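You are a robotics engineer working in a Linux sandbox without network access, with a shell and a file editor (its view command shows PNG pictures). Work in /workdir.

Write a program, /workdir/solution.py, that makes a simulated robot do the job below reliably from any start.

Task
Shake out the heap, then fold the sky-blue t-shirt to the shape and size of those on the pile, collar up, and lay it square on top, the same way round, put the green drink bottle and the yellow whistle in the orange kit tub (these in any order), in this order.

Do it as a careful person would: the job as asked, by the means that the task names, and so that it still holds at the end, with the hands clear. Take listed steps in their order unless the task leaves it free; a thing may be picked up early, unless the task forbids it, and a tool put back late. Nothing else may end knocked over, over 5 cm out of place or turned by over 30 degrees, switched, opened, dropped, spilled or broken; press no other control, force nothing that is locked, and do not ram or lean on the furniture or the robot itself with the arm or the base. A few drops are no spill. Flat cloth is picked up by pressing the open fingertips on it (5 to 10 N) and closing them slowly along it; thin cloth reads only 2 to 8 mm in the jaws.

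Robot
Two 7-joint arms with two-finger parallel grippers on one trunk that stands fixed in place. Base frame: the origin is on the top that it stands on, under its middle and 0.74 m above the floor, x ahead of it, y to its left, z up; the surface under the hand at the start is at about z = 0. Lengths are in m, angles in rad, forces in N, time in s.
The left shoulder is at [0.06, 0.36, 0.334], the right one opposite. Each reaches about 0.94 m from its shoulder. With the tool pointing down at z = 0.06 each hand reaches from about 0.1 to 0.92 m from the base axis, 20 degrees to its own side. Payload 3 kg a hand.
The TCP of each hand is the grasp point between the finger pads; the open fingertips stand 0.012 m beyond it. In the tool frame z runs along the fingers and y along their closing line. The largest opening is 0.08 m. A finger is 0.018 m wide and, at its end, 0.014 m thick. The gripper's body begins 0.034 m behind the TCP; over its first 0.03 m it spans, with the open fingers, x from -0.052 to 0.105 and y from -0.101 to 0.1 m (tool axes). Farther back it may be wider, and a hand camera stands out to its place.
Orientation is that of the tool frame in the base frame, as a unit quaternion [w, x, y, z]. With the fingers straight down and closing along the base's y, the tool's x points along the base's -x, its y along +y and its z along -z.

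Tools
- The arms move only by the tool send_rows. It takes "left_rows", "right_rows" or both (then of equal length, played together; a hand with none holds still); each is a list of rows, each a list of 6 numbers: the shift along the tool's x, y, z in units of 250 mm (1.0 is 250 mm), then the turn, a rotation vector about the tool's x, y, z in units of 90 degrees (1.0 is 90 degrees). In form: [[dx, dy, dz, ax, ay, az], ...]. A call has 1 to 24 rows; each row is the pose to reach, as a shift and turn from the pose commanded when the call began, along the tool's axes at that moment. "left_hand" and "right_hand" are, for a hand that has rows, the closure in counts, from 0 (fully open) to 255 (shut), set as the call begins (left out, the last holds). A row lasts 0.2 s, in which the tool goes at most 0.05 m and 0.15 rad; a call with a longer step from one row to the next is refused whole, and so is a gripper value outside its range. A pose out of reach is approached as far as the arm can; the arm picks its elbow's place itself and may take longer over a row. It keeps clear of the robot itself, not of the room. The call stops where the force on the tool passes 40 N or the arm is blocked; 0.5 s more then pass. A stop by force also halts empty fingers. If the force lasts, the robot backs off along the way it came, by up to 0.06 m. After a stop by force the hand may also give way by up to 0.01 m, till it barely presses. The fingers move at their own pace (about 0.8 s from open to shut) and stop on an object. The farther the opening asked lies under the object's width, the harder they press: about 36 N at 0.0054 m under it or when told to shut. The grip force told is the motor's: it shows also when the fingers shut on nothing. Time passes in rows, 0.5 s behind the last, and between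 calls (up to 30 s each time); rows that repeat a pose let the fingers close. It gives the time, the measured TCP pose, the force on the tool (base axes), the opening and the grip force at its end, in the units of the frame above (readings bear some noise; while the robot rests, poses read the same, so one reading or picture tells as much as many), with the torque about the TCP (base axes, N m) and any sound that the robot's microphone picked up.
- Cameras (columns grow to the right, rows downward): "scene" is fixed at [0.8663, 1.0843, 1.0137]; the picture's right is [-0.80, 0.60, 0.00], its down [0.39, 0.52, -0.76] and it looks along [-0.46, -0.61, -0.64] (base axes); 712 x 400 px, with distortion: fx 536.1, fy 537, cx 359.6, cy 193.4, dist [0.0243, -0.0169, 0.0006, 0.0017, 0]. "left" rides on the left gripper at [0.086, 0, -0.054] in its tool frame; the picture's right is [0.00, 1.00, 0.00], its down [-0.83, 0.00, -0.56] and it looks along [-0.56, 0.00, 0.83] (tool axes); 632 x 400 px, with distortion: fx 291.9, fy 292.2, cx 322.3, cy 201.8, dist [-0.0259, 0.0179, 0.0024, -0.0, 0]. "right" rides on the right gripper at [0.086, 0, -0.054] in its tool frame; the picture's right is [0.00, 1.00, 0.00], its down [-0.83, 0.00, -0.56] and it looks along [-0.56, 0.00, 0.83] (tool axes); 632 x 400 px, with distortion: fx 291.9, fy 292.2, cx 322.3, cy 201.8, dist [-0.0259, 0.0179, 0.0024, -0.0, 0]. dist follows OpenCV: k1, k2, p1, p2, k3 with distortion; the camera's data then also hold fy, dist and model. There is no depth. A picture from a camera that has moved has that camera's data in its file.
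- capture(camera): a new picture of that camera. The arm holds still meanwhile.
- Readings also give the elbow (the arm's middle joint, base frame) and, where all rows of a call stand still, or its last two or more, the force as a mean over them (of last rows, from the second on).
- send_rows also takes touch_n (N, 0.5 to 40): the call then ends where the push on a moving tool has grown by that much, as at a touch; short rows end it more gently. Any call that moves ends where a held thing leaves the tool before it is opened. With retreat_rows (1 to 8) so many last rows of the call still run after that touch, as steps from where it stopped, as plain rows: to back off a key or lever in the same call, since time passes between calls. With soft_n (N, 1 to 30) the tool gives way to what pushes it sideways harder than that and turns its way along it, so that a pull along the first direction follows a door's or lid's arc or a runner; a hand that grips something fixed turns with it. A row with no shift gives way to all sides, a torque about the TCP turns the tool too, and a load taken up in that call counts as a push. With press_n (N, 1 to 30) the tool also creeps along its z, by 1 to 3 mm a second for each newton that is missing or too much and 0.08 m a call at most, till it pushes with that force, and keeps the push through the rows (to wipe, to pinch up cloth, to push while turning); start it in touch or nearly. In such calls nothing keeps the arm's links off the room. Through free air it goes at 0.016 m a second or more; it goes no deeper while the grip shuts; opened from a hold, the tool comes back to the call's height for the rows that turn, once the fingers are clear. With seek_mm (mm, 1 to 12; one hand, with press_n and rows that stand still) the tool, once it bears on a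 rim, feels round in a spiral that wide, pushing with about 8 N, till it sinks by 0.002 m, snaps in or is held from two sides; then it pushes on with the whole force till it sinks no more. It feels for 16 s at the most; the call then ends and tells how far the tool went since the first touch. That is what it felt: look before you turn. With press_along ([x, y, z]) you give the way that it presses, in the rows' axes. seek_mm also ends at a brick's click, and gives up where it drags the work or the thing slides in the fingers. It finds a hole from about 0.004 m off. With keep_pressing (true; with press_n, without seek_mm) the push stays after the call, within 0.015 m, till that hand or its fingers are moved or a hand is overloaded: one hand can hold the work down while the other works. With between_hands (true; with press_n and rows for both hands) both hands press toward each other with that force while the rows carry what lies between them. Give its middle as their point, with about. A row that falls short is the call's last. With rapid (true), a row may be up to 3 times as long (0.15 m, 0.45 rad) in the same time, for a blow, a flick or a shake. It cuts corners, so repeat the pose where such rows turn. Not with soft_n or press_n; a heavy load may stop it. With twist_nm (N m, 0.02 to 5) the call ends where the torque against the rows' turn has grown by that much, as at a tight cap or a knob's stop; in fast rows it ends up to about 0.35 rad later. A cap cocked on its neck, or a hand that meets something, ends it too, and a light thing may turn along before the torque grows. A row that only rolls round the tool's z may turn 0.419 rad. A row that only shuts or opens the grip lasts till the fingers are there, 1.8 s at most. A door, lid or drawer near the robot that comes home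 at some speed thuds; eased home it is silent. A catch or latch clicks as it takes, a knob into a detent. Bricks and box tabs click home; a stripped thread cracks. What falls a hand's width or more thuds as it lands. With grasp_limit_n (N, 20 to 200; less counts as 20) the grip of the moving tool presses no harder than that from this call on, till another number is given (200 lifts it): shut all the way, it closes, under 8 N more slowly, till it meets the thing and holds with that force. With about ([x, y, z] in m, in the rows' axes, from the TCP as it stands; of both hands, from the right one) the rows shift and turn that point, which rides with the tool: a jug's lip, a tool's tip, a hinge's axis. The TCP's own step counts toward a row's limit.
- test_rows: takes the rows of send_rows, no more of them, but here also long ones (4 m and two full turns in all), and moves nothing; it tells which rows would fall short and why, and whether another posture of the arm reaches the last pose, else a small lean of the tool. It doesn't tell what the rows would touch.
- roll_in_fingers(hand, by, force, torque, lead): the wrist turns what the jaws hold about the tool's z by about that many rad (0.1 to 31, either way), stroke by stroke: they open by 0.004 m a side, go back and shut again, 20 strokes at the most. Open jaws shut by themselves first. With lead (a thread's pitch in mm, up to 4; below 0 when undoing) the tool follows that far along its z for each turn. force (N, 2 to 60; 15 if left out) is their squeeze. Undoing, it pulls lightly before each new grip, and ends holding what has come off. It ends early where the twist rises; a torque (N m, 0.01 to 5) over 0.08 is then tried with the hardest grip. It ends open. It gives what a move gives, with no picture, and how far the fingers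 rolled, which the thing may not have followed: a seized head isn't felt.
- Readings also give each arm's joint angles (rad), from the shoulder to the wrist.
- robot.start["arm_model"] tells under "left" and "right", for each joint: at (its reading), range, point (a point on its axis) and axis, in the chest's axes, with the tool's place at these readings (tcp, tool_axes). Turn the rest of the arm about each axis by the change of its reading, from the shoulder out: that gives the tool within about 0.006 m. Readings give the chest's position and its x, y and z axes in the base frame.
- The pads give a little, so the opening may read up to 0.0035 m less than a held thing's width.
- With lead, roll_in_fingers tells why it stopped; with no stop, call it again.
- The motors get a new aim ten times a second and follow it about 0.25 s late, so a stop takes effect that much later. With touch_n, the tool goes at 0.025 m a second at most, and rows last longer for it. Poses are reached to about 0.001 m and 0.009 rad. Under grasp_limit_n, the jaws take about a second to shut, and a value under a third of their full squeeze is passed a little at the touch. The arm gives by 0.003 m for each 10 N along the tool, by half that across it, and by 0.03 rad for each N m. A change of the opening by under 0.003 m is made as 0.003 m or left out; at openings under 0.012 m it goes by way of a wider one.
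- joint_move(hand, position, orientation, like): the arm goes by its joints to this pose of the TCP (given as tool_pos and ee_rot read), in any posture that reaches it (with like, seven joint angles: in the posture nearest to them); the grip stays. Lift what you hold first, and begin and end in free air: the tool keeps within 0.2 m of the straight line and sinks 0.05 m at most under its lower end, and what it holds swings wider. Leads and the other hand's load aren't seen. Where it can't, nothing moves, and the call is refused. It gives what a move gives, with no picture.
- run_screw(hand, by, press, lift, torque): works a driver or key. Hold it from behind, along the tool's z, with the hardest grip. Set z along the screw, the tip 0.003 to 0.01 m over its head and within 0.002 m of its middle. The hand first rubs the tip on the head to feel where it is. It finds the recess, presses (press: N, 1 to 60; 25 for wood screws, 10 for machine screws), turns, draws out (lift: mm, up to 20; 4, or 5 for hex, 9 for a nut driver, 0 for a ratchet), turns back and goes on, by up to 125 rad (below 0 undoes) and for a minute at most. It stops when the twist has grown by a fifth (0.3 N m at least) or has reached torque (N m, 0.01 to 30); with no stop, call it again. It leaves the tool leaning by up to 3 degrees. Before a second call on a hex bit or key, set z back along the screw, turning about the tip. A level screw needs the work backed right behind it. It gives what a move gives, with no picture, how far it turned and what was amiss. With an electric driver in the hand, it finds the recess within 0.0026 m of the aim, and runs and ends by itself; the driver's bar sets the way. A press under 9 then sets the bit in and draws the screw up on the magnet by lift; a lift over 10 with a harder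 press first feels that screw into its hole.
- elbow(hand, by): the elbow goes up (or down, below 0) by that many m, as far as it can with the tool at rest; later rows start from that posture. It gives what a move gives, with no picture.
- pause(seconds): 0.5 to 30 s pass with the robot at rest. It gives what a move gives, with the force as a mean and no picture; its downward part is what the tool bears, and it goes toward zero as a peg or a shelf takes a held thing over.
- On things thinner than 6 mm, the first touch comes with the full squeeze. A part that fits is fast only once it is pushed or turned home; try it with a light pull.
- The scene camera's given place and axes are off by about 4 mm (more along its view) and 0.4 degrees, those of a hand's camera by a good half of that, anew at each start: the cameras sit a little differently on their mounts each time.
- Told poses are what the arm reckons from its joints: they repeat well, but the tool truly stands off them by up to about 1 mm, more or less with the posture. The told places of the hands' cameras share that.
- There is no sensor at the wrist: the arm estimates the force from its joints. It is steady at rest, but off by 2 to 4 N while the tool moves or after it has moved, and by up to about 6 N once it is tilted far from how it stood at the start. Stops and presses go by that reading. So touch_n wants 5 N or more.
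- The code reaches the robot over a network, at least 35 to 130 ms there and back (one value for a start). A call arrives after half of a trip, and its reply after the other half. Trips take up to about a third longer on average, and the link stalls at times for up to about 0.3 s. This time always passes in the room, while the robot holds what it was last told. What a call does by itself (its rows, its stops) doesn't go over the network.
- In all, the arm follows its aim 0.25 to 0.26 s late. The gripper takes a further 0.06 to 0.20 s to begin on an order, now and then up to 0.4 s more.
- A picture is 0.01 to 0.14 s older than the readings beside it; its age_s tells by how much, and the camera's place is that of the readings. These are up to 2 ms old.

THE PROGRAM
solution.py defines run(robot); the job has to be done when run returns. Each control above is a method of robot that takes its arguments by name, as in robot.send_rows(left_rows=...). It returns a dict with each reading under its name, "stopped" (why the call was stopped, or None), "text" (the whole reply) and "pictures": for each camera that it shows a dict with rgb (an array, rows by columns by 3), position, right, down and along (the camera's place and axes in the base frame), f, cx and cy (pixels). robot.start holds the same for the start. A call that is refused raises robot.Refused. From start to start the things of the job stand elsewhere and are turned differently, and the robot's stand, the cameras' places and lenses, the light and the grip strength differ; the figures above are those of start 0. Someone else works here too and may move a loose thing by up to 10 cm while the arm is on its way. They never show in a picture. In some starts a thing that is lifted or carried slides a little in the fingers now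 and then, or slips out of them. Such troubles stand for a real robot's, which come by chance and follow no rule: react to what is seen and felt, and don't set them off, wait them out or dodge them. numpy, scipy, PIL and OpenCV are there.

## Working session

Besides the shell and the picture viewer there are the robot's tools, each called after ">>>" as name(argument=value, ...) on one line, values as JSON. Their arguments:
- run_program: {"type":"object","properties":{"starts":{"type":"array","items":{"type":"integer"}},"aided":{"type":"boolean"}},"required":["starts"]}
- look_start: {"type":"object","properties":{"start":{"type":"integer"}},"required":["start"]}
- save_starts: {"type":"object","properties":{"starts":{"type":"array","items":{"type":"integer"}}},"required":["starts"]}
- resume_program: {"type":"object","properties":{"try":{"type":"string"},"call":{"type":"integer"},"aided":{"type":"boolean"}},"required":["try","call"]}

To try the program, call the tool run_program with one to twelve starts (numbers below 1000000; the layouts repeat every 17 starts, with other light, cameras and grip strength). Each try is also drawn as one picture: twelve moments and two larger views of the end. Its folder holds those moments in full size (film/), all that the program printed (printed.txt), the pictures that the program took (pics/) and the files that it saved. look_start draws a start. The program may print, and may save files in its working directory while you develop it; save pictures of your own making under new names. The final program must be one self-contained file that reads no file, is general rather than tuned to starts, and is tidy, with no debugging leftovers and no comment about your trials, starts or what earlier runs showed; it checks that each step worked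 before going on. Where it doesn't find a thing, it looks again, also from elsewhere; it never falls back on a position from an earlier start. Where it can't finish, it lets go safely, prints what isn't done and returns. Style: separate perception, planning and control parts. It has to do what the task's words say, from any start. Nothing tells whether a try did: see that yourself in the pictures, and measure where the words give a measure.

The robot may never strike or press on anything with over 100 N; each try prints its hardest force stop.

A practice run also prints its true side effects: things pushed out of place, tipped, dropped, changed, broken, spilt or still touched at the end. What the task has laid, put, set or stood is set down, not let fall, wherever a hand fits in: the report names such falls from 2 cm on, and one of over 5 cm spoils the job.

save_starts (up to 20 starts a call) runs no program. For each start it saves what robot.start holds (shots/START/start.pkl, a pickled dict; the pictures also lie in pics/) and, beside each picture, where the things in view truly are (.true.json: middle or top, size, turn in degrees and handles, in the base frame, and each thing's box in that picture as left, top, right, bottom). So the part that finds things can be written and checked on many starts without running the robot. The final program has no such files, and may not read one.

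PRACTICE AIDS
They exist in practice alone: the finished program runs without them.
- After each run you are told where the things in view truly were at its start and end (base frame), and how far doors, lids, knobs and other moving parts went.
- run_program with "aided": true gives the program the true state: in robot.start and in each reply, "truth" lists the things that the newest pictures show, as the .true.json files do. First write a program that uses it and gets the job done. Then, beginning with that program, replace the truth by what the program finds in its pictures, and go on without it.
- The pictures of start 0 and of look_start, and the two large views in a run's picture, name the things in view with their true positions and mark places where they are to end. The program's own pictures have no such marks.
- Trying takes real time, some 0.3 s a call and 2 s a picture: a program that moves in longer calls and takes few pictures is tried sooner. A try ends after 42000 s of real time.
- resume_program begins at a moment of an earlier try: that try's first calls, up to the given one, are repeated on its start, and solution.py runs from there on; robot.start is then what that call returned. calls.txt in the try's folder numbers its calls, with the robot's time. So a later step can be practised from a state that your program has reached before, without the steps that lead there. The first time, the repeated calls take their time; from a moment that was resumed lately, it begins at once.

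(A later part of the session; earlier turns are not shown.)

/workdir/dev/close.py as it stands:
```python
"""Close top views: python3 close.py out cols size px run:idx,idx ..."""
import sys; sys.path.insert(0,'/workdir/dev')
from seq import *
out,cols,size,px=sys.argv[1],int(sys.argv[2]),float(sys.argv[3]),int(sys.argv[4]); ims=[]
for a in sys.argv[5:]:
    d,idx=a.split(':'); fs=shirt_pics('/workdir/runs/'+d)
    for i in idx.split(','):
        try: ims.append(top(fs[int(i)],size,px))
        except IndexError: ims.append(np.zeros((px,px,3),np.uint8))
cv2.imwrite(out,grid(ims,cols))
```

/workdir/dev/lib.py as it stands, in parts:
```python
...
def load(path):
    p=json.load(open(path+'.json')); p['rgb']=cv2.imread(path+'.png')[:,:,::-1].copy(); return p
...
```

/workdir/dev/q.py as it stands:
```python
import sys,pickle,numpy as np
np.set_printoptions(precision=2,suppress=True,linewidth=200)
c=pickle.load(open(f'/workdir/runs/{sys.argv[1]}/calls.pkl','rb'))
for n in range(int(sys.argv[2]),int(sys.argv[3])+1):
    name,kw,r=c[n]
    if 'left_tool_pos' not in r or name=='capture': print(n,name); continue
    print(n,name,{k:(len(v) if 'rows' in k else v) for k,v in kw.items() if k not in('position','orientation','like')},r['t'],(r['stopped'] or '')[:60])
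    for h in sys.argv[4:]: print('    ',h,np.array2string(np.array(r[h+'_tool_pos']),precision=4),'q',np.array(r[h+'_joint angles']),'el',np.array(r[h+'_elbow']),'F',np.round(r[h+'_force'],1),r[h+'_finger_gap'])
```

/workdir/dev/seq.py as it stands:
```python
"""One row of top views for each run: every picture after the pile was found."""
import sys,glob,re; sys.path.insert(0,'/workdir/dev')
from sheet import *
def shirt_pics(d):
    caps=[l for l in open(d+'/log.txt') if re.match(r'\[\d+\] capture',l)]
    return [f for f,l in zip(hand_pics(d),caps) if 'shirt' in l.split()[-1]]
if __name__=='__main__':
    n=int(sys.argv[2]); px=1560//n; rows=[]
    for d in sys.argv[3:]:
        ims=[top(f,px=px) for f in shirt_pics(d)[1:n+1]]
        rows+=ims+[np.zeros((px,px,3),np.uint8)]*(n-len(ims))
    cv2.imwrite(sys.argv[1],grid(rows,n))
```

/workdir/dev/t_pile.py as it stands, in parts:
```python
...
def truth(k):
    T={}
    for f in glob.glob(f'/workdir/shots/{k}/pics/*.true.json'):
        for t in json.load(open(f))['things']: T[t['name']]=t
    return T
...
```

```bash
cd /workdir; cat > dev/pinches.py <<'E'
import sys,pickle,glob,numpy as np
from scipy.spatial.transform import Rotation as R
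rows=[]
for d in sorted(glob.glob(f'/workdir/runs/{sys.argv[1]}_start*')):
    c=pickle.load(open(d+'/calls.pkl','rb'))
    for n in range(1,len(c)):
        name,kw,r=c[n]; p=c[n-1][2]
        for h,sy in (('left',.36),('right',-.36)):
            if name=='send_rows' and kw.get(h+'_hand')==255 and h+'_finger_gap' in p and p[h+'_finger_gap']>0.02 and p[h+'_tool_pos'][2]<0.04:
                w,x,y,z=p[h+'_ee_rot']; A=R.from_quat([x,y,z,w]).as_matrix(); P=np.array(p[h+'_tool_pos']); g=p[h+'_finger_gap']
                low=P[2]-np.abs(A[2])@[0.009,g/2+0.014,0.012]
                rows.append((np.hypot(P[0]-.06,P[1]-sy),d.split('/')[-1],n,h[0],P[2],A[2,0],A[2,1],low,p[h+'_force'][2],p[h+'_joint angles'][5],r[h+'_force'][2],r[h+'_finger_gap'],'STOP' if r['stopped'] and h in r['stopped'] else ''))
rows.sort()
for r in rows:
    if r[0]<float(sys.argv[2]) or r[-1] or r[8]>10: print('r %.3f %s %d %s z %.4f tilt %.3f %.3f low %.4f F %.1f q6 %.2f Fafter %.1f g %.4f %s'%r)
print(len(rows),'F pct',np.percentile([r[8] for r in rows],[5,25,50,75,95]),'low',np.percentile([r[7] for r in rows],[5,25,50,75,95]))
E
python3 dev/pinches.py 017 0.35
```

```text
r 0.257 017_start10 76 r z 0.0188 tilt 0.034 0.146 low 0.0022 F 5.9 q6 0.09 Fafter -0.1 g 0.0023 
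r 0.267 017_start0 65 r z 0.0187 tilt 0.077 -0.012 low 0.0057 F 3.5 q6 -0.02 Fafter 3.6 g 0.0048 
r 0.278 017_start9 44 l z 0.0264 tilt 0.071 0.003 low 0.0136 F 0.3 q6 0.02 Fafter 1.2 g 0.0517 
r 0.288 017_start15 50 l z 0.0151 tilt -0.004 -0.004 low 0.0029 F 2.5 q6 -0.10 Fafter 6.0 g 0.0043 STOP
r 0.290 017_start9 122 r z 0.0150 tilt 0.004 0.001 low 0.0029 F 3.5 q6 -0.13 Fafter 1.6 g 0.0041 
r 0.292 017_start9 114 r z 0.0150 tilt 0.000 0.000 low 0.0030 F 2.5 q6 -0.12 Fafter 2.8 g 0.0054 
r 0.296 017_start9 147 r z 0.0147 tilt 0.001 -0.004 low 0.0026 F 4.1 q6 -0.11 Fafter 10.7 g 0.0041 
r 0.296 017_start9 131 r z 0.0146 tilt -0.003 -0.003 low 0.0025 F 4.5 q6 -0.10 Fafter 4.3 g 0.0044 
r 0.296 017_start9 139 r z 0.0148 tilt -0.001 -0.002 low 0.0027 F 5.4 q6 -0.10 Fafter 2.8 g 0.0044 
r 0.298 017_start9 96 r z 0.0146 tilt 0.004 -0.001 low 0.0025 F 4.2 q6 -0.12 Fafter 3.7 g 0.0032 
r 0.299 017_start9 106 r z 0.0151 tilt 0.001 0.004 low 0.0030 F 3.6 q6 -0.11 Fafter 3.2 g 0.0036 
r 0.300 017_start1 57 r z 0.0145 tilt -0.001 0.004 low 0.0024 F 9.4 q6 0.03 Fafter 7.6 g 0.0025 
r 0.300 017_start9 155 r z 0.0144 tilt -0.001 -0.002 low 0.0023 F 8.0 q6 -0.10 Fafter 4.6 g 0.0048 
r 0.304 017_start9 29 l z 0.0268 tilt 0.002 -0.001 low 0.0147 F 2.0 q6 -0.04 Fafter 0.9 g 0.0517 
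r 0.304 017_start7 56 r z 0.0149 tilt -0.001 0.004 low 0.0028 F 4.9 q6 -0.02 Fafter 7.6 g 0.0026 
r 0.309 017_start10 48 r z 0.0169 tilt 0.002 -0.002 low 0.0048 F 5.8 q6 -0.07 Fafter 4.4 g 0.0079 
r 0.310 017_start10 91 l z 0.0148 tilt -0.006 -0.007 low 0.0025 F 4.8 q6 -0.07 Fafter 4.3 g 0.0059 
r 0.312 017_start3 77 l z 0.0145 tilt -0.004 0.001 low 0.0024 F 19.4 q6 -0.06 Fafter 2.6 g 0.0026 STOP
r 0.313 017_start4 148 l z 0.0279 tilt 0.003 0.003 low 0.0157 F -0.7 q6 0.03 Fafter 1.1 g 0.0510 
r 0.319 017_start3 60 l z 0.0147 tilt -0.006 0.002 low 0.0026 F 4.4 q6 -0.07 Fafter 7.7 g 0.0030 
r 0.319 017_start9 59 r z 0.0168 tilt 0.004 0.001 low 0.0047 F 10.3 q6 -0.02 Fafter 8.1 g 0.0077 
r 0.321 017_start9 114 l z 0.0145 tilt 0.000 0.000 low 0.0025 F 11.3 q6 -0.05 Fafter 6.6 g 0.0046 
r 0.329 017_start9 122 l z 0.0143 tilt 0.003 0.005 low 0.0021 F 11.4 q6 -0.05 Fafter 3.8 g 0.0029 STOP
r 0.330 017_start6 47 l z 0.0149 tilt -0.004 0.001 low 0.0028 F 6.1 q6 0.02 Fafter 5.3 g 0.0040 
r 0.331 017_start3 68 r z 0.0153 tilt 0.001 0.004 low 0.0032 F 7.3 q6 0.08 Fafter 8.1 g 0.0030 
r 0.334 017_start0 45 l z 0.0174 tilt -0.001 -0.004 low 0.0052 F 4.1 q6 -0.02 Fafter 5.6 g 0.0041 
r 0.335 017_start4 57 l z 0.0151 tilt 0.000 0.000 low 0.0031 F 3.5 q6 0.01 Fafter 2.3 g 0.0039 
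r 0.336 017_start10 76 l z 0.0148 tilt -0.001 -0.002 low 0.0027 F 2.0 q6 -0.03 Fafter 2.4 g 0.0059 
r 0.336 017_start2 52 r z 0.0144 tilt 0.005 -0.004 low 0.0022 F 8.5 q6 -0.01 Fafter 31.3 g 0.0024 
r 0.339 017_start3 60 r z 0.0152 tilt -0.004 0.001 low 0.0031 F 5.6 q6 0.14 Fafter 4.6 g 0.0026 
r 0.340 017_start10 84 r z 0.0146 tilt 0.002 -0.000 low 0.0026 F 0.3 q6 0.02 Fafter 2.2 g 0.0040 
r 0.341 017_start4 65 r z 0.0151 tilt -0.001 -0.002 low 0.0030 F 6.5 q6 0.01 Fafter 9.8 g 0.0024 
r 0.341 017_start12 65 l z 0.0149 tilt 0.004 0.001 low 0.0028 F 7.2 q6 0.02 Fafter 7.1 g 0.0033 
r 0.342 017_start0 74 l z 0.0148 tilt 0.006 0.009 low 0.0025 F 4.3 q6 0.01 Fafter 5.0 g 0.0029 
r 0.342 017_start4 72 l z 0.0149 tilt 0.000 0.000 low 0.0029 F 3.0 q6 -0.02 Fafter 3.6 g 0.0033 
r 0.343 017_start4 128 l z 0.0233 tilt -0.001 -0.003 low 0.0112 F -0.7 q6 0.04 Fafter -0.7 g 0.0225 
r 0.344 017_start9 155 l z 0.0150 tilt -0.004 -0.001 low 0.0029 F 12.5 q6 -0.00 Fafter 3.6 g 0.0036 
r 0.344 017_start9 106 l z 0.0142 tilt 0.000 0.000 low 0.0022 F 16.5 q6 0.03 Fafter 9.1 g 0.0032 
r 0.344 017_start9 197 l z 0.0266 tilt 0.001 -0.002 low 0.0145 F 0.6 q6 0.47 Fafter 0.5 g 0.0517 
r 0.344 017_start10 118 r z 0.0185 tilt -0.103 0.007 low 0.0054 F 13.5 q6 0.07 Fafter 12.0 g 0.0066 
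r 0.345 017_start6 47 r z 0.0150 tilt 0.003 0.003 low 0.0029 F 10.7 q6 0.30 Fafter 14.8 g 0.0032 
r 0.346 017_start9 96 l z 0.0150 tilt 0.000 0.006 low 0.0028 F 2.3 q6 0.01 Fafter 3.8 g 0.0041 
r 0.346 017_start4 29 r z 0.0165 tilt -0.002 0.002 low 0.0044 F 5.6 q6 0.01 Fafter 5.5 g 0.0063 
r 0.347 017_start9 131 l z 0.0147 tilt -0.004 0.005 low 0.0025 F 6.8 q6 -0.02 Fafter 5.7 g 0.0041 
r 0.349 017_start3 52 l z 0.0149 tilt -0.004 0.001 low 0.0028 F 7.7 q6 0.03 Fafter 6.1 g 0.0026 
r 0.351 017_start6 65 l z 0.0146 tilt 0.003 -0.003 low 0.0025 F 10.3 q6 0.04 Fafter 10.5 g 0.0025 
r 0.352 017_start4 97 r z 0.0193 tilt -0.100 -0.001 low 0.0064 F 13.8 q6 -0.14 Fafter 14.9 g 0.0054 
r 0.353 017_start6 91 r z 0.0186 tilt -0.097 0.010 low 0.0054 F 11.5 q6 -0.14 Fafter 14.9 g 0.0060 
r 0.360 017_start2 122 l z 0.0236 tilt 0.000 -0.002 low 0.0115 F 0.7 q6 0.07 Fafter 4.0 g 0.0224 STOP
r 0.392 017_start9 147 l z 0.0153 tilt 0.004 -0.001 low 0.0032 F 10.9 q6 0.08 Fafter 11.3 g 0.0048 
r 0.398 017_start2 93 r z 0.0188 tilt -0.102 0.006 low 0.0058 F 15.7 q6 0.07 Fafter 16.7 g 0.0066 
r 0.441 017_start12 41 r z 0.0142 tilt -0.001 -0.008 low 0.0019 F 13.8 q6 0.17 Fafter 6.9 g 0.0045 
r 0.451 017_start7 81 r z 0.0193 tilt -0.099 0.009 low 0.0061 F 13.0 q6 0.20 Fafter 11.1 g 0.0074 
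r 0.459 017_start1 86 r z 0.0206 tilt -0.104 0.005 low 0.0076 F 10.7 q6 0.19 Fafter 8.6 g 0.0073 
r 0.469 017_start3 99 l z 0.0202 tilt -0.099 -0.005 low 0.0072 F 14.7 q6 0.30 Fafter 11.5 g 0.0015 
r 0.471 017_start2 60 l z 0.0145 tilt -0.008 0.008 low 0.0022 F 13.8 q6 0.29 Fafter 8.8 g 0.0029 
r 0.489 017_start12 93 l z 0.0215 tilt -0.097 -0.007 low 0.0084 F 12.4 q6 0.26 Fafter 10.7 g 0.0066 
r 0.523 017_start6 91 l z 0.0178 tilt -0.100 -0.012 low 0.0045 F 10.6 q6 0.59 Fafter 11.0 g 0.0070 
r 0.529 017_start2 93 l z 0.0194 tilt -0.101 -0.005 low 0.0064 F 12.8 q6 0.37 Fafter 10.0 g 0.0062 
199 F pct [ 0.39  3.25  5.3   7.3  12.53] low [0.00206656 0.00258472 0.00302172 0.00530082 0.01361509]
```

```bash
cd /workdir; grep -E "passed its limit" runs/01[0-7]_start*/log.txt | sed -E 's/runs.//; s/.log.txt//; s/ t=.*STOP=stopped in / /; s/the force on the tool passed its limit at//; s/\(the readings.*//' | cut -c1-120; for r in 013 017; do echo $r $(cat runs/${r}_start*/log.txt | grep -c ">> pinch True") $(cat runs/${r}_start*/log.txt | grep -c ">> pinch False"); done; grep -B4 ">> pinch False" runs/017_start*/log.txt | grep -v h0 | cut -c1-220; sed -n '/\[99\]/,/\[113\]/p' runs/017_start15/log.txt | head -0; grep -nE "_turn_over|bounding_box" runs/017_start15/log.txt | tail -12 | cut -c1-230
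```

```text
010_start1:[46] fold/_turn_over/g/pinch row 5 (left hand):  56 N 
010_start1:[50] fold/_turn_over/g/pinch row 5 (left hand):  54 N 
010_start10:[31] _drag/g/pinch/squeeze row 1 (right hand):  50 N 
010_start10:[40] _shake_out/_hang_and_lay/g/pinch row 5 (right hand):  50 N 
010_start10:[46] _shake_out/_hang_and_lay/g/pinch row 5 (left hand):  49 N 
010_start10:[52] _shake_out/_hang_and_lay/g/pinch row 5 (left hand):  56 N 
010_start10:[59] _shake_out/_hang_and_lay/g/pinch row 1 (left hand):  52 N 
010_start12:[36] _lay_by_hem/_hang_and_lay/g/pinch row 1 (right hand):  52 N 
010_start13:[36] spread/_shake_out/_hang_and_lay/set_down row 9 (left hand):  44 N 
010_start13:[44] _shake_out/_hang_and_lay/g/pinch row 5 (right hand):  50 N 
010_start14:[81] _shake_out/_hang_and_lay/g/pinch row 5 (left hand):  71 N 
010_start14:[90] _hang_and_lay/g/pinch/squeeze row 1 (left hand):  93 N 
010_start16:[43] _lay_by_hem/_hang_and_lay/g/pinch row 5 (right hand):  55 N 
010_start16:[50] _hang_and_lay/g/pinch/squeeze row 5 (left hand):  56 N 
010_start16:[65] _turn_over/g/pinch/squeeze row 5 (left hand):  48 N 
010_start16:[77] look/travel/_repose t=161.9 real=3043 L=[0.298 0.214 0.025] F=[0 0 2] g=0.0797 STOP=stopped (left hand)
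010_start3:[44] fold/_turn_over/g/pinch row 1 (right hand):  50 N 
010_start3:[53] fold/_turn_over/g/pinch row 5 (left hand):  58 N 
010_start3:[58] fold/_turn_over/g/pinch row 1 (left hand):  59 N 
010_start3:[59] fold/_turn_over/g/pinch row 1 (left hand):  48 N 
010_start3:[61] _turn_over/g/pinch/squeeze row 5 (left hand):  53 N 
010_start5:[131] _hang_and_lay/g/pinch/squeeze row 1 (left hand):  49 N 
010_start6:[35] _lay_by_hem/_hang_and_lay/g/pinch row 5 (right hand):  68 N 
010_start8:[46] _lay_by_hem/_hang_and_lay/g/pinch row 1 (right hand):  50 N 
010_start8:[55] fold/_turn_over/g/pinch row 5 (right hand):  78 N 
012_start1:[7] _run_code/<module> row 2 (right hand):  49 N 
012_start1:## down 0.020 z 0.0122 F [0.5, -0.7, 5.0] gap 0.0341 stopped in row 2 (right hand):  49 N (the reading
012_start1:[9] _run_code/<module> row 1 (right hand):  53 N 
012_start1:## down 0.040 z 0.0129 F [1.0, 1.0, 2.0] gap 0.0341 stopped in row 1 (right hand):  53 N (the reading
012_start1:[18] <module>/squeeze row 3 (right hand):  62 N 
012_start1:##  close shift 0.017 z 0.0124 F [-0.7, 2.3, -0.3] gap 0.0335 stopped in row 3 (right hand):  62 N (the readi
012_start1:[22] <module>/squeeze row 1 (right hand):  50 N 
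012_start1:##  close shift 0.000 z 0.0125 F [0.5, 0.5, 1.6] gap 0.0215 stopped in row 1 (right hand):  50 N (the reading
012_start1:[25] _run_code/<module> row 3 (right hand):  40 N 
012_start1:## at 0.0115 z 0.0122 F [-1.5, -1.5, 4.9] gap 0.0335 stopped in row 3 (right hand):  40 N (the reading
012_start1:[26] <module>/squeeze row 4 (right hand):  40 N 
012_start1:##  close shift 0.017 z 0.0126 F [-0.2, 1.0, 0.5] gap 0.0 stopped in row 4 (right hand):  40 N (the reading
012_start1:[30] <module>/squeeze row 1 (right hand):  68 N 
012_start1:##  close shift 0.000 z 0.0124 F [2.3, 1.3, 2.0] gap 0.0056 stopped in row 1 (right hand):  68 N (the reading
012_start1:[33] _run_code/<module> row 4 (right hand):  40 N 
012_start1:## at 0.0105 z 0.0126 F [0.4, -0.8, 2.3] gap 0.0335 stopped in row 4 (right hand):  40 N (the reading
012_start1:[37] _run_code/<module> row 5 (right hand):  40 N 
012_start1:## at 0.0095 z 0.0124 F [-1.5, 0.1, 0.7] gap 0.0341 stopped in row 5 (right hand):  40 N (the reading
012_start1:[41] _run_code/<module> row 4 (right hand):  40 N 
012_start1:## at 0.0095 z 0.0126 F [0.6, 2.3, 1.1] gap 0.0341 stopped in row 4 (right hand):  40 N (the reading
012_start2:[9] _run_code/<module> row 1 (right hand):  43 N 
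012_start2:## down 0.040 z 0.0122 F [-1.1, 2.1, 1.2] gap 0.0337 stopped in row 1 (right hand):  43 N (the reading
012_start2:[30] <module>/squeeze row 1 (right hand):  62 N 
012_start2:##  close shift 0.000 z 0.0131 F [-0.9, -1.2, 4.7] gap 0.0147 stopped in row 1 (right hand):  62 N (the readi
012_start2:[34] <module>/squeeze row 2 (right hand):  66 N 
012_start2:##  close shift 0.017 z 0.0125 F [0.4, 2.5, 1.7] gap 0.0279 stopped in row 2 (right hand):  66 N (the reading
012_start2:[38] <module>/squeeze row 1 (right hand):  45 N 
012_start2:##  close shift 0.000 z 0.0125 F [0.1, 1.6, 1.5] gap 0.015 stopped in row 1 (right hand):  45 N (the reading
012_start3:[22] <module>/squeeze row 1 (right hand):  40 N 
012_start3:##  close shift 0.000 z 0.0130 F [0.5, 0.3, 0.3] gap 0.0 stopped in row 1 (right hand):  40 N (the reading
012_start3:[26] <module>/squeeze row 3 (right hand):  42 N 
012_start3:##  close shift 0.017 z 0.0137 F [0.9, 0.3, 0.0] gap 0.0207 stopped in row 3 (right hand):  42 N (the reading
012_start3:[34] <module>/squeeze row 2 (right hand):  40 N 
012_start3:##  close shift 0.017 z 0.0131 F [0.9, -0.4, 0.0] gap 0.0129 stopped in row 2 (right hand):  40 N (the readin
012_start3:[38] <module>/squeeze row 1 (right hand):  40 N 
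012_start3:##  close shift 0.000 z 0.0127 F [0.3, -0.4, -0.1] gap 0.0074 stopped in row 1 (right hand):  40 N (the readi
012_start3:[42] <module>/squeeze row 3 (right hand):  54 N 
012_start3:##  close shift 0.017 z 0.0130 F [0.3, -0.4, 0.1] gap 0.0104 stopped in row 3 (right hand):  54 N (the readin
012_start5:[7] _run_code/<module> row 2 (right hand):  50 N 
012_start5:## down 0.020 z 0.0124 F [-0.3, -1.5, 1.5] gap 0.0337 stopped in row 2 (right hand):  50 N (the reading
012_start5:[9] _run_code/<module> row 1 (right hand):  67 N 
012_start5:## down 0.040 z 0.0130 F [0.2, -1.4, 1.6] gap 0.0337 stopped in row 1 (right hand):  67 N (the reading
012_start5:[14] <module>/squeeze row 1 (right hand):  50 N 
012_start5:##  close shift 0.000 z 0.0125 F [-2.5, -2.1, -2.0] gap 0.0162 stopped in row 1 (right hand):  50 N (the read
012_start5:[22] <module>/squeeze row 1 (right hand):  46 N 
012_start5:##  close shift 0.000 z 0.0130 F [1.3, -0.9, 0.4] gap 0.0165 stopped in row 1 (right hand):  46 N (the readin
012_start5:[30] <module>/squeeze row 1 (right hand):  77 N 
012_start5:##  close shift 0.000 z 0.0122 F [-7.0, -1.7, 7.1] gap 0.0168 stopped in row 1 (right hand):  77 N (the readi
012_start5:[38] <module>/squeeze row 1 (right hand):  98 N 
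012_start5:##  close shift 0.000 z 0.0127 F [-1.0, -2.3, 0.9] gap 0.031 stopped in row 1 (right hand):  98 N (the readin
012_start5:[47] _run_code/<module> row 4 (right hand):  43 N 
012_start5:## press 6 z 0.0124 F [-1.4, 0.4, 0.8] gap 0.034 stopped in row 4 (right hand):  43 N (the reading
013_start0:[51] spread/_shake_out/_hang_and_lay row 1 (left hand):  49 N 
013_start6:[85] pack/_put_in_tub/_transfer row 2 (left hand):  52 N 
013_start6:[102] pack/_put_in_tub/_transfer row 2 (left hand):  52 N 
013_start6:[119] pack/_put_in_tub/_transfer row 2 (left hand):  59 N 
013_start6:[136] pack/_put_in_tub/_transfer row 2 (left hand):  51 N 
015_start3:[7] _run_code/<module> row 6 (right hand):  68 N 
015_start3:[10] _run_code/<module> row 3 (right hand):  66 N 
016_start0:[77] _push/ph/push/mv row 13 (left hand):  42 N 
017_start15:[50] _pinch_both/g/pinch/squeeze row 1 (left hand):  56 N 
017_start15:[127] put_back/_push/g/push row 8 (left hand):  40 N 
017_start15:[132] put_back/_push/g/push row 8 (left hand):  46 N 
017_start15:[137] put_back/_push/g/push row 2 (left hand):  40 N 
017_start2:[122] pack/_put_in_tub/_transfer/squeeze row 1 (left hand):  42 N 
017_start3:[77] _pinch_both/g/pinch/squeeze row 5 (left hand):  52 N 
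017_start9:[122] _pinch_both/g/pinch/squeeze row 5 (left hand):  53 N 
013 82 4
017 92 1
runs/017_start15/log.txt-      ['stops so far: 1']
runs/017_start15/log.txt-[40] _pinch_both/g/pinch/squeeze t=62.5 real=984 L=[0.325 0.472 0.059] F=[ 1  0 -1] g=0.0 q=1.5 -0.1 -2.1 R=[0.309 0.082 0.062] F=[ 1  0 -1] g=0.0014 q=0.7 0.4 0.3
runs/017_start15/log.txt-      ['stops so far: 1']
runs/017_start15/log.txt:  >> pinch False
26:  >> bounding_box Box(frame=Frame(origin=array([0.053, 0.577]), angle=np.float64(0.05326353992068844)), size=array([0.18 , 0.217]))
147:[70] fold/_turn_over t=130.9 real=2526 L=[0.541 0.248 0.022] F=[0 2 1] g=0.0036 q=-0.2 0.5 0.4 R=[0.327 0.006 0.021] F=[0 0 3] g=0.005 q=-1.4 -0.6 2.5
173:[80] fold/_turn_over t=150.8 real=2832 L=[0.606 0.169 0.021] F=[0 0 0] g=0.0043 q=-0.4 0.8 0.7 R=[ 0.414 -0.061  0.022] F=[ 1 -2  1] g=0.0043 q=0.4 0.5 0.2
184:  >> bounding_box Box(frame=Frame(origin=array([0.429, 0.07 ]), angle=np.float64(-2.3942162844054486)), size=array([0.178, 0.435]))
197:[88] fold/_turn_over t=169.7 real=3223 L=[0.408 0.156 0.025] F=[ 1 -1 -2] g=0.0025 q=0.3 0.4 0.1 R=[0.627 0.151 0.028] F=[ 0 -1  2] g=0.005 q=0.8 1.1 -0.2
209:  >> bounding_box Box(frame=Frame(origin=array([0.054, 0.577]), angle=np.float64(0.05600953510541551)), size=array([0.18 , 0.217]))
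226:  >> bounding_box Box(frame=Frame(origin=array([0.417, 0.606]), angle=np.float64(0.10987470788475884)), size=array([0.181, 0.217]))
241:  >> bounding_box Box(frame=Frame(origin=array([0.443, 0.408]), angle=np.float64(0.15851948349154377)), size=array([0.18 , 0.216]))
251:  >> bounding_box Box(frame=Frame(origin=array([0.526, 0.148]), angle=np.float64(-2.3775972289058616)), size=array([0.205, 0.204]))
278:  >> bounding_box Box(frame=Frame(origin=array([0.428, 0.399]), angle=np.float64(-2.9750729289153446)), size=array([0.221, 0.204]))
```

```bash
cd /workdir; python3 dev/close.py viz/a.png 6 0.52 260 017_start15:5,6,7 017_start4:5,6,7 017_start10:5,6,7 017_start12:4,5,6 017_start1:-5,-4,-3 017_start2:-5,-4,-3 017_start6:-5,-4,-3 017_start7:-5,-4,-3
```

```text
(no output)
```

View /workdir/viz/a.png

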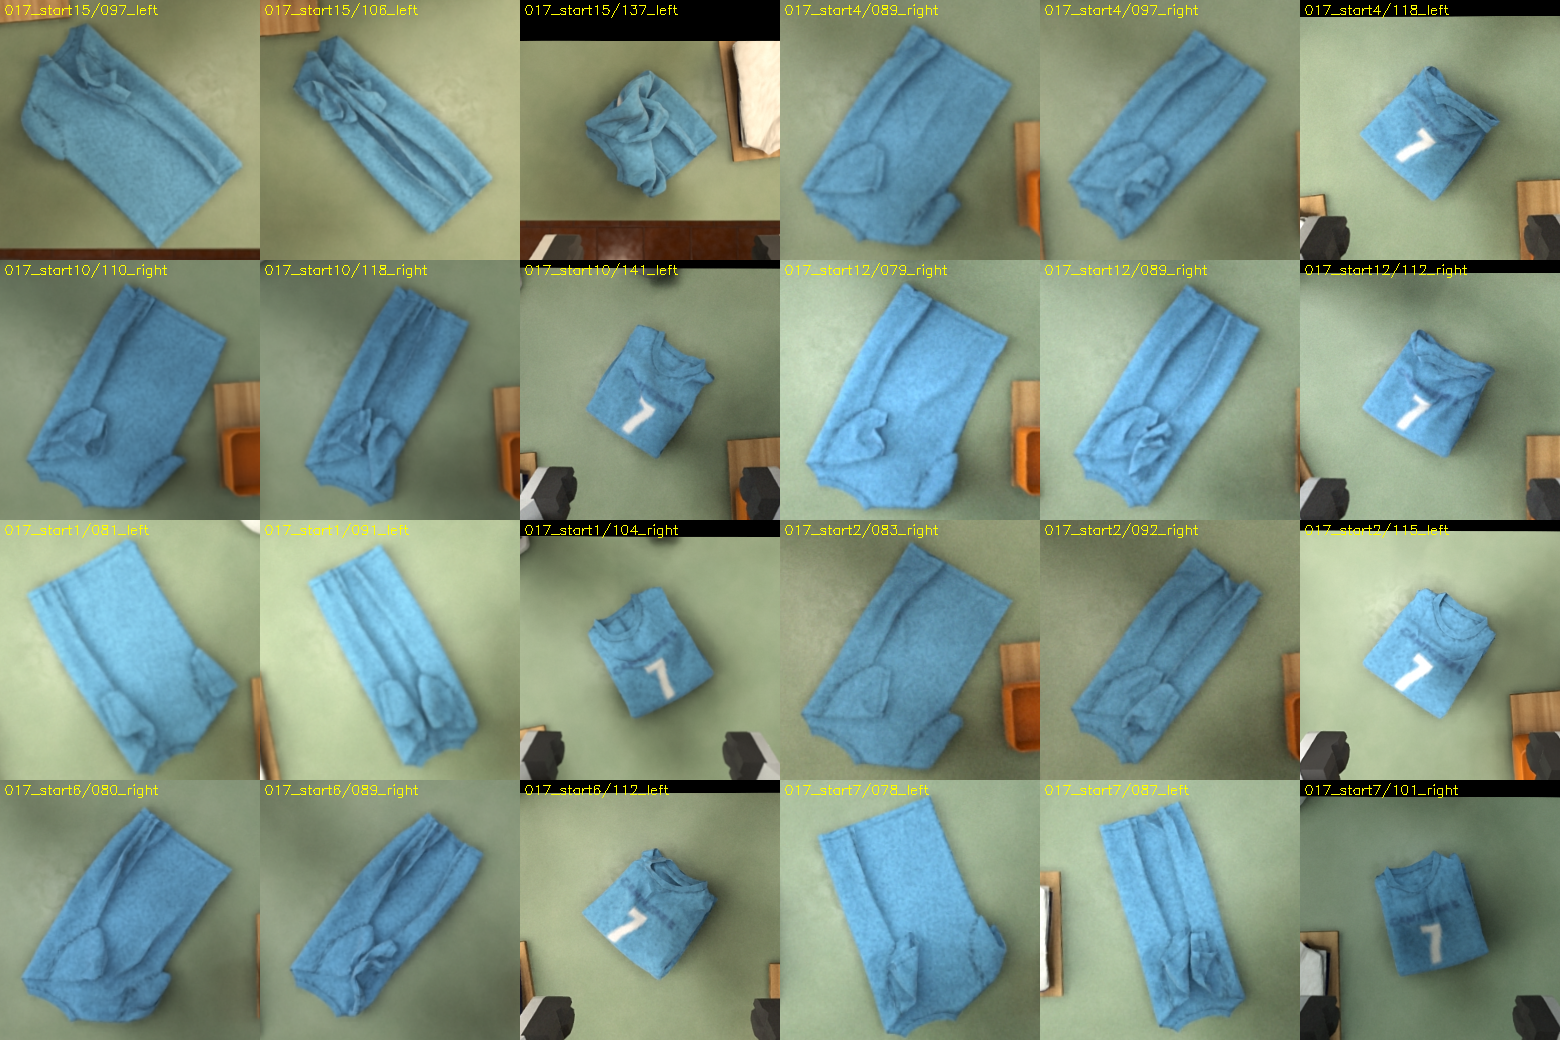

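```bash
cd /workdir; grep -nE "push|bounding" runs/017_start15/log.txt | sed -E 's/ real=[0-9]+//' | cut -c1-150 | tail -48; python3 dev/q.py 017_start15 124 128 left; python3 - <<'E'
import pickle,numpy as np
from scipy.spatial.transform import Rotation as R
c=pickle.load(open('/workdir/runs/017_start15/calls.pkl','rb'))
for n in (126,127,131,132,136,137):
    w,x,y,z=c[n][2]['left_ee_rot']; print(n,np.round(R.from_quat([x,y,z,w]).as_matrix()[2],3),c[n][2]['left_tool_pos'])
for n,t in pickle.load(open('/workdir/runs/017_start15/truth.pkl','rb'))[-14:]: print(n,[(t[k]['centre'],t[k]['yaw']) for k in ('shirt board','folded white t-shirt')])
E
```

```text
26:  >> bounding_box Box(frame=Frame(origin=array([0.053, 0.577]), angle=np.float64(0.05326353992068844)), size=array([0.18 , 0.217]))
184:  >> bounding_box Box(frame=Frame(origin=array([0.429, 0.07 ]), angle=np.float64(-2.3942162844054486)), size=array([0.178, 0.435]))
209:  >> bounding_box Box(frame=Frame(origin=array([0.054, 0.577]), angle=np.float64(0.05600953510541551)), size=array([0.18 , 0.217]))
212:[93] push/hover/travel t=178.0 L=[-0.105  0.6    0.131] F=[0 1 0] g=0.0796 q=-1.1 -0.8 -1.4
214:[94] _push/g/push/feel_down t=183.2 L=[-0.104  0.599  0.017] F=[-2  1 -1] g=0.0796 q=-0.5 -0.7 -2.2
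216:[95] bring/_push/g/push t=189.8 L=[0.18  0.615 0.019] F=[-4  1  6] g=0.0796 q=0.8 -0.7 -2.0
218:[96] bring/_push/g/push t=192.2 L=[0.285 0.621 0.019] F=[-4  0  9] g=0.0796 q=1.2 -0.7 -2.1
220:[97] bring/_push/g/push t=193.9 L=[0.275 0.62  0.117] F=[ 0  2 -1] g=0.0796 q=1.1 0.3 -1.9
222:  >> push True
226:  >> bounding_box Box(frame=Frame(origin=array([0.417, 0.606]), angle=np.float64(0.10987470788475884)), size=array([0.181, 0.217]))
229:[100] push/hover/travel t=198.0 L=[0.402 0.744 0.132] F=[ 1  1 -3] g=0.0796 q=0.2 1.0 -1.3
231:[101] _push/g/push/feel_down t=203.1 L=[0.402 0.745 0.019] F=[ 0  0 -2] g=0.0796 q=0.1 1.2 -1.1
233:[102] bring/_push/g/push t=207.7 L=[0.427 0.515 0.02 ] F=[-1  6  6] g=0.0796 q=0.7 1.0 -1.1
235:[103] bring/_push/g/push t=209.1 L=[0.425 0.525 0.118] F=[-1  0 -3] g=0.0796 q=0.9 0.8 -1.4
237:  >> push True
241:  >> bounding_box Box(frame=Frame(origin=array([0.443, 0.408]), angle=np.float64(0.15851948349154377)), size=array([0.18 , 0.216]))
251:  >> bounding_box Box(frame=Frame(origin=array([0.526, 0.148]), angle=np.float64(-2.3775972289058616)), size=array([0.205, 0.204]))
278:  >> bounding_box Box(frame=Frame(origin=array([0.428, 0.399]), angle=np.float64(-2.9750729289153446)), size=array([0.221, 0.204]))
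280:[120] push/hover/travel t=242.7 L=[0.466 0.272 0.13 ] F=[1 0 1] g=0.0799 q=-0.7 0.2 1.0
282:[121] _push/g/push/feel_down t=248.7 L=[0.465 0.272 0.017] F=[0 0 0] g=0.0799 q=-0.5 0.6 0.7
284:[122] put_back/_push/g/push t=253.2 L=[0.429 0.5   0.018] F=[ 2 -4  6] g=0.0799 q=-0.8 0.4 0.5
287:[123] put_back/_push/g/push t=254.6 L=[0.431 0.489 0.118] F=[ 2  0 -1] g=0.0799 q=-0.9 0.0 0.7
289:  >> push True
290:[124] push/hover/travel t=256.9 L=[0.566 0.639 0.13 ] F=[ 1 -2 -2] g=0.0799 q=-0.8 0.7 0.4
293:[125] _push/g/push/feel_down t=262.1 L=[0.566 0.64  0.018] F=[ 1 -2 -3] g=0.0799 q=-0.8 0.9 0.4
295:[126] put_back/_push/g/push t=267.5 L=[0.286 0.595 0.023] F=[ 1 -1 18] g=0.0799 q=-1.1 0.3 0.3
298:[127] put_back/_push/g/push t=269.6 L=[0.215 0.584 0.023] F=[ 1 -2  1] g=0.0799 q=-1.1 0.3 0.2 STOP=stopped in row 8 (left hand): the force on the
300:[128] put_back/_push/g/push t=271.0 L=[0.227 0.586 0.123] F=[ 0  0 -3] g=0.0799 q=-1.1 -0.1 0.3
302:  >> push False
303:[129] push/hover/travel t=273.3 L=[0.565 0.638 0.13 ] F=[ 0 -3 -2] g=0.0799 q=-0.8 0.7 0.4
306:[130] _push/g/push/feel_down t=278.5 L=[0.565 0.64  0.017] F=[ 1 -1 -1] g=0.0799 q=-0.7 0.9 0.3
308:[131] put_back/_push/g/push t=283.8 L=[0.289 0.597 0.023] F=[11  0 14] g=0.0799 q=-1.0 0.3 0.3
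311:[132] put_back/_push/g/push t=286.0 L=[0.211 0.586 0.023] F=[ 0  1 -1] g=0.0799 q=-1.1 0.2 0.1 STOP=stopped in row 8 (left hand): the force on the
313:[133] put_back/_push/g/push t=287.4 L=[0.223 0.587 0.123] F=[ 0 -1 -2] g=0.0799 q=-1.0 -0.1 0.2
315:  >> push False
316:[134] push/hover/travel t=289.7 L=[0.566 0.639 0.131] F=[ 2 -1 -3] g=0.0799 q=-0.7 0.6 0.3
319:[135] _push/g/push/feel_down t=294.8 L=[0.566 0.639 0.017] F=[ 0 -1 -3] g=0.0799 q=-0.7 0.9 0.3
321:[136] put_back/_push/g/push t=300.2 L=[0.292 0.598 0.022] F=[20  4  3] g=0.0796 q=-1.0 0.3 0.2
324:[137] put_back/_push/g/push t=301.2 L=[0.285 0.597 0.023] F=[ 0 -2  0] g=0.0799 q=-1.0 0.3 0.2 STOP=stopped in row 2 (left hand): the force on the
326:[138] put_back/_push/g/push t=302.5 L=[0.297 0.598 0.123] F=[ 0 -1 -2] g=0.0799 q=-1.0 0.0 0.3
328:  >> push False
329:TROUBLE the pile's board cannot be pushed back
124 send_rows {'rapid': True, 'left_rows': 8, 'left_hand': 0} 256.9 
     left [0.566  0.6394 0.1302] q [-0.8   0.67  0.41  1.65 -0.37  1.39 -0.08] el [0.26 0.52 0.54] F [ 0.6 -1.8 -1.8] 0.0799
125 send_rows {'touch_n': 6, 'left_rows': 23} 262.1 
     left [0.5662 0.64   0.0182] q [-0.77  0.87  0.36  1.61 -0.44  1.23 -0.04] el [0.29 0.54 0.48] F [ 0.8 -2.  -2.6] 0.0799
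126 send_rows {'left_rows': 24} 267.5 
     left [0.2858 0.5953 0.023 ] q [-1.05  0.35  0.29  2.6  -0.58  0.72 -0.06] el [0.17 0.51 0.6 ] F [ 0.8 -1.2 18. ] 0.0799
127 send_rows {'left_rows': 9} 269.6 stopped in row 8 (left hand): the force on the tool passed i
     left [0.2149 0.5842 0.0231] q [-1.09  0.26  0.19  2.78 -0.69  0.61 -0.07] el [0.15 0.49 0.62] F [ 1.1 -2.4  1.4] 0.0799
128 send_rows {'left_rows': 4} 271.0 
     left [0.2273 0.5856 0.1226] q [-1.06 -0.13  0.28  2.83 -0.33  0.87 -0.36] el [0.1  0.38 0.66] F [-0.1 -0.4 -2.9] 0.0799
126 [ 0.475 -0.    -0.88 ] [0.2858, 0.5953, 0.023]
127 [ 0.475 -0.    -0.88 ] [0.2149, 0.5842, 0.0231]
131 [ 0.464  0.    -0.886] [0.2894, 0.5973, 0.0228]
132 [ 0.47  -0.004 -0.883] [0.2109, 0.5855, 0.0231]
136 [ 0.457 -0.002 -0.889] [0.2924, 0.598, 0.0223]
137 [ 0.459 -0.006 -0.888] [0.2851, 0.5968, 0.0231]
58 [([0.053, 0.579, 0.004], -89.0), ([0.056, 0.576, 0.039], -88.0)]
66 [([0.053, 0.579, 0.004], -89.0), ([0.056, 0.576, 0.039], -88.0)]
75 [([0.053, 0.579, 0.004], -89.0), ([0.056, 0.576, 0.039], -88.0)]
83 [([0.053, 0.579, 0.004], -89.0), ([0.056, 0.576, 0.039], -88.0)]
92 [([0.053, 0.579, 0.004], -89.0), ([0.056, 0.576, 0.039], -88.0)]
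99 [([0.416, 0.606, 0.004], -86.0), ([0.419, 0.603, 0.039], -84.0)]
105 [([0.443, 0.407, 0.004], -83.0), ([0.445, 0.404, 0.039], -82.0)]
109 [([0.443, 0.407, 0.004], -83.0), ([0.445, 0.404, 0.039], -82.0)]
119 [([0.443, 0.407, 0.004], -83.0), ([0.445, 0.404, 0.039], -82.0)]
142 [([0.165, 0.582, 0.004], -75.0), ([0.086, 0.561, 0.039], -74.0)]
143 [([0.165, 0.582, 0.004], -75.0), ([0.086, 0.561, 0.039], -74.0)]
145 [([0.165, 0.582, 0.004], -75.0), ([0.086, 0.561, 0.039], -74.0)]
147 [([0.165, 0.582, 0.004], -75.0), ([0.086, 0.561, 0.039], -74.0)]
156 [([0.165, 0.582, 0.004], -75.0), ([0.086, 0.561, 0.039], -74.0)]
```

View /workdir/runs/017_start15/film.png

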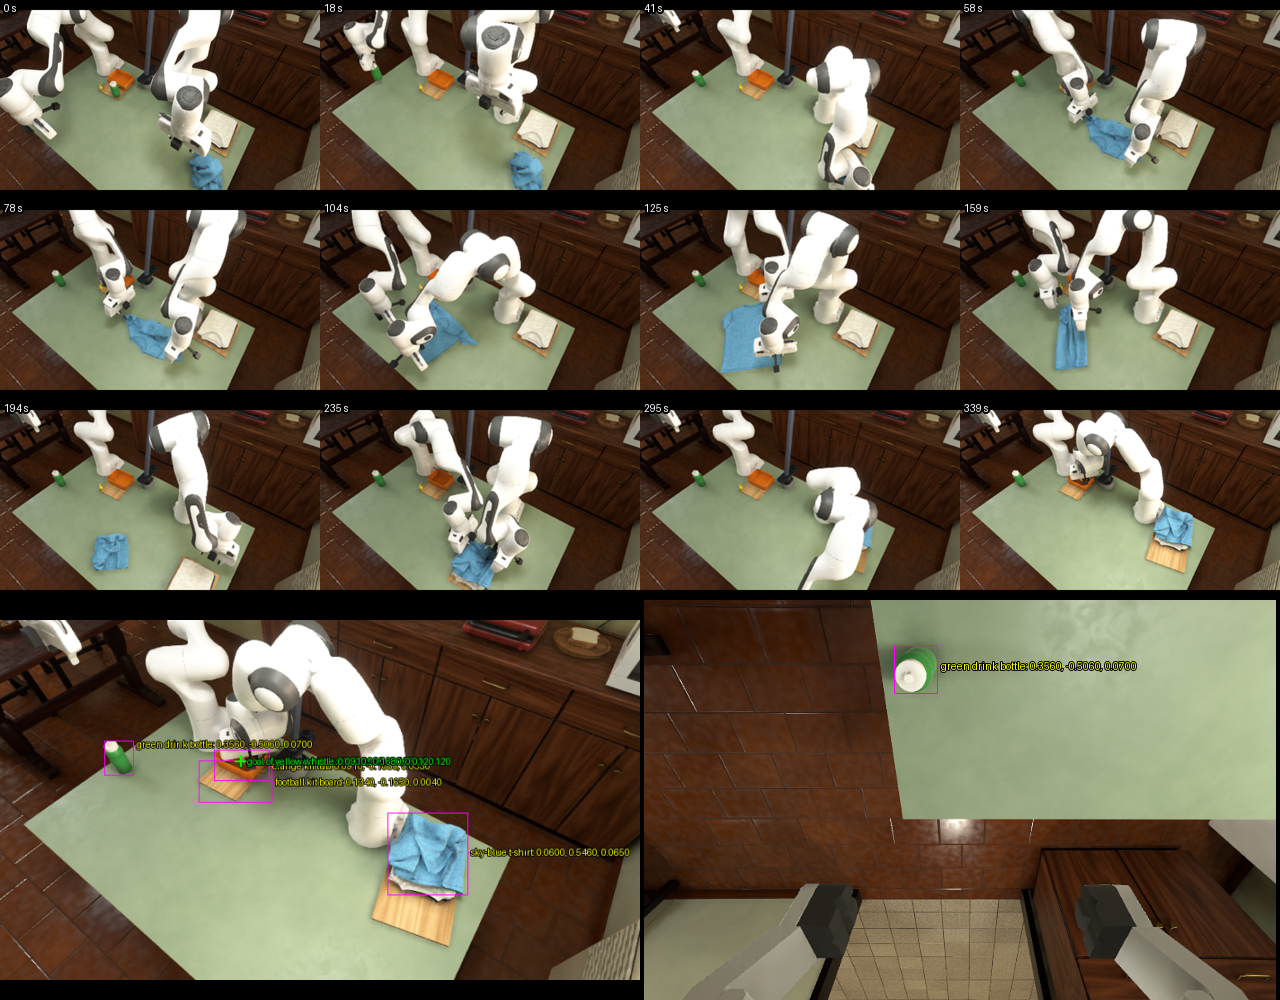

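```bash
cd /workdir; python3 - <<'E'
import pickle,glob,re,numpy as np
np.set_printoptions(precision=1,suppress=True,linewidth=200)
tot=0
for d in sorted(glob.glob('/workdir/runs/017_start*')):
    c=pickle.load(open(d+'/calls.pkl','rb')); L={int(m.group(1)):m.group(2) for m in (re.match(r'\[(\d+)\] (\S+)',l) for l in open(d+'/log.txt')) if m}
    for n in range(1,len(c)-3):
        if L[n].endswith('hover/travel') and 'pinch' in L[n+1] and 'hover' not in L[n+1]:
            m=n+1
            while m<len(c)-1 and 'travel' not in L[m]: m+=1
            for h in ('left','right'):
                if h+'_rows' not in c[n+1][1]: continue
                tot+=1
                Q=np.array([c[k][2][h+'_joint angles'] for k in range(n,m) if h+'_joint angles' in c[k][2]])
                if abs(Q[0,2])>1.1 or np.abs(Q[:,[0,2]]).max()>2.0:
                    print(d[-7:],n,h[0],L[m-1][-28:],'hover',Q[0,:3],'down',Q[1,:3],'max',np.abs(Q[:,[0,2]]).max(0), 'r %.2f'%np.hypot(c[n][2][h+'_tool_pos'][0]-.06,abs(c[n][2][h+'_tool_pos'][1]-(.36 if h=='left' else -.36))))
print(tot)
print([j['range'] for j in c[0][2]['arm_model']['right']['joints']] if 'joints' in c[0][2]['arm_model']['right'] else c[0][2]['arm_model']['right'].keys())
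E
```

```text
_start0 132 l spread/_lay_by_hem/comb_off hover [-1.2  0.9  1.3] down [-1.  1.  1.] max [1.4 2.5] r 0.51
_start1 47 l spread/_lay_by_hem/comb_off hover [-0.2 -0.7  1.5] down [-0.8 -0.7  2.2] max [0.8 2.2] r 0.35
_start1 55 l fold/comb_off hover [-2.  -0.7  2.5] down [-2.  -1.   2.5] max [2.  2.5] r 0.67
start10 115 l stack/let_go hover [0.1 0.2 0.6] down [0.1 0.6 0.5] max [1.9 2.3] r 0.49
start12 55 r fold/comb_off hover [ 1.3 -0.1 -1.2] down [ 0.8  0.4 -0.4] max [1.3 1.2] r 0.39
start12 70 r fold/let_go hover [ 2.2 -0.4 -2.1] down [ 2.4 -0.7 -2.4] max [2.9 2.4] r 0.49
start15 35 l shake_out/_pinch_both/let_go hover [ 0.5 -0.5 -1.1] down [ 1.3 -0.1 -1.9] max [1.9 2.1] r 0.29
start15 67 r fold/comb_off hover [-0.8 -0.4  2.1] down [-1.1 -0.7  2.5] max [1.4 2.5] r 0.50
start15 84 l fold/let_go hover [-0.7 -0.3  1.5] down [ 0.6  0.4 -0. ] max [0.7 1.5] r 0.39
_start2 91 l stack/let_go hover [0.  0.3 0.7] down [0.2 0.6 0.4] max [1.8 2.3] r 0.53
_start3 66 l fold/comb_off hover [-0.6 -0.2  2. ] down [-1.  -0.6  2.5] max [1.1 2.5] r 0.44
_start3 83 r fold/let_go hover [-1.2  0.6  1.3] down [-0.8  0.8  0.9] max [1.2 1.3] r 0.46
_start4 94 l stack/let_go hover [-1.2 -0.4  1.9] down [-2.  -0.5  2.8] max [2.  2.8] r 0.47
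_start5 38 l spread/_lay_by_hem/comb_off hover [-0.7 -0.8  1.6] down [-1.  -0.9  2.1] max [1.1 2.4] r 0.41
_start5 38 r spread/_lay_by_hem/comb_off hover [ 1.7 -0.2 -1.5] down [ 2.5 -0.6 -2.3] max [2.9 2.3] r 0.39
_start6 45 r spread/_lay_by_hem/comb_off hover [ 0.1 -0.4  1.3] down [-1.  -0.5  2.5] max [1.  2.5] r 0.34
_start6 53 l fold/comb_off hover [-0.6 -0.5  2. ] down [-1.  -0.7  2.4] max [1.1 2.4] r 0.48
_start6 70 r fold/let_go hover [-0.5  0.2  0.7] down [-0.2  0.5  0.3] max [1.2 2.6] r 0.47
_start6 89 l stack/comb_off hover [-1.5 -0.4  2.3] down [-1.7 -0.7  2.5] max [2.  2.6] r 0.52
_start9 94 l spread/_lay_by_hem/comb_off hover [ 1.6 -0.2 -0.4] down [ 1.4  0.3 -0. ] max [2.  0.8] r 0.35
_start9 153 l set_down/let_go hover [ 1.5 -0.2 -0.3] down [1.3 0.3 0. ] max [2.1 1. ] r 0.34
181
dict_keys(['at', 'range', 'point', 'axis', 'slides', 'tcp', 'tool_axes'])
```

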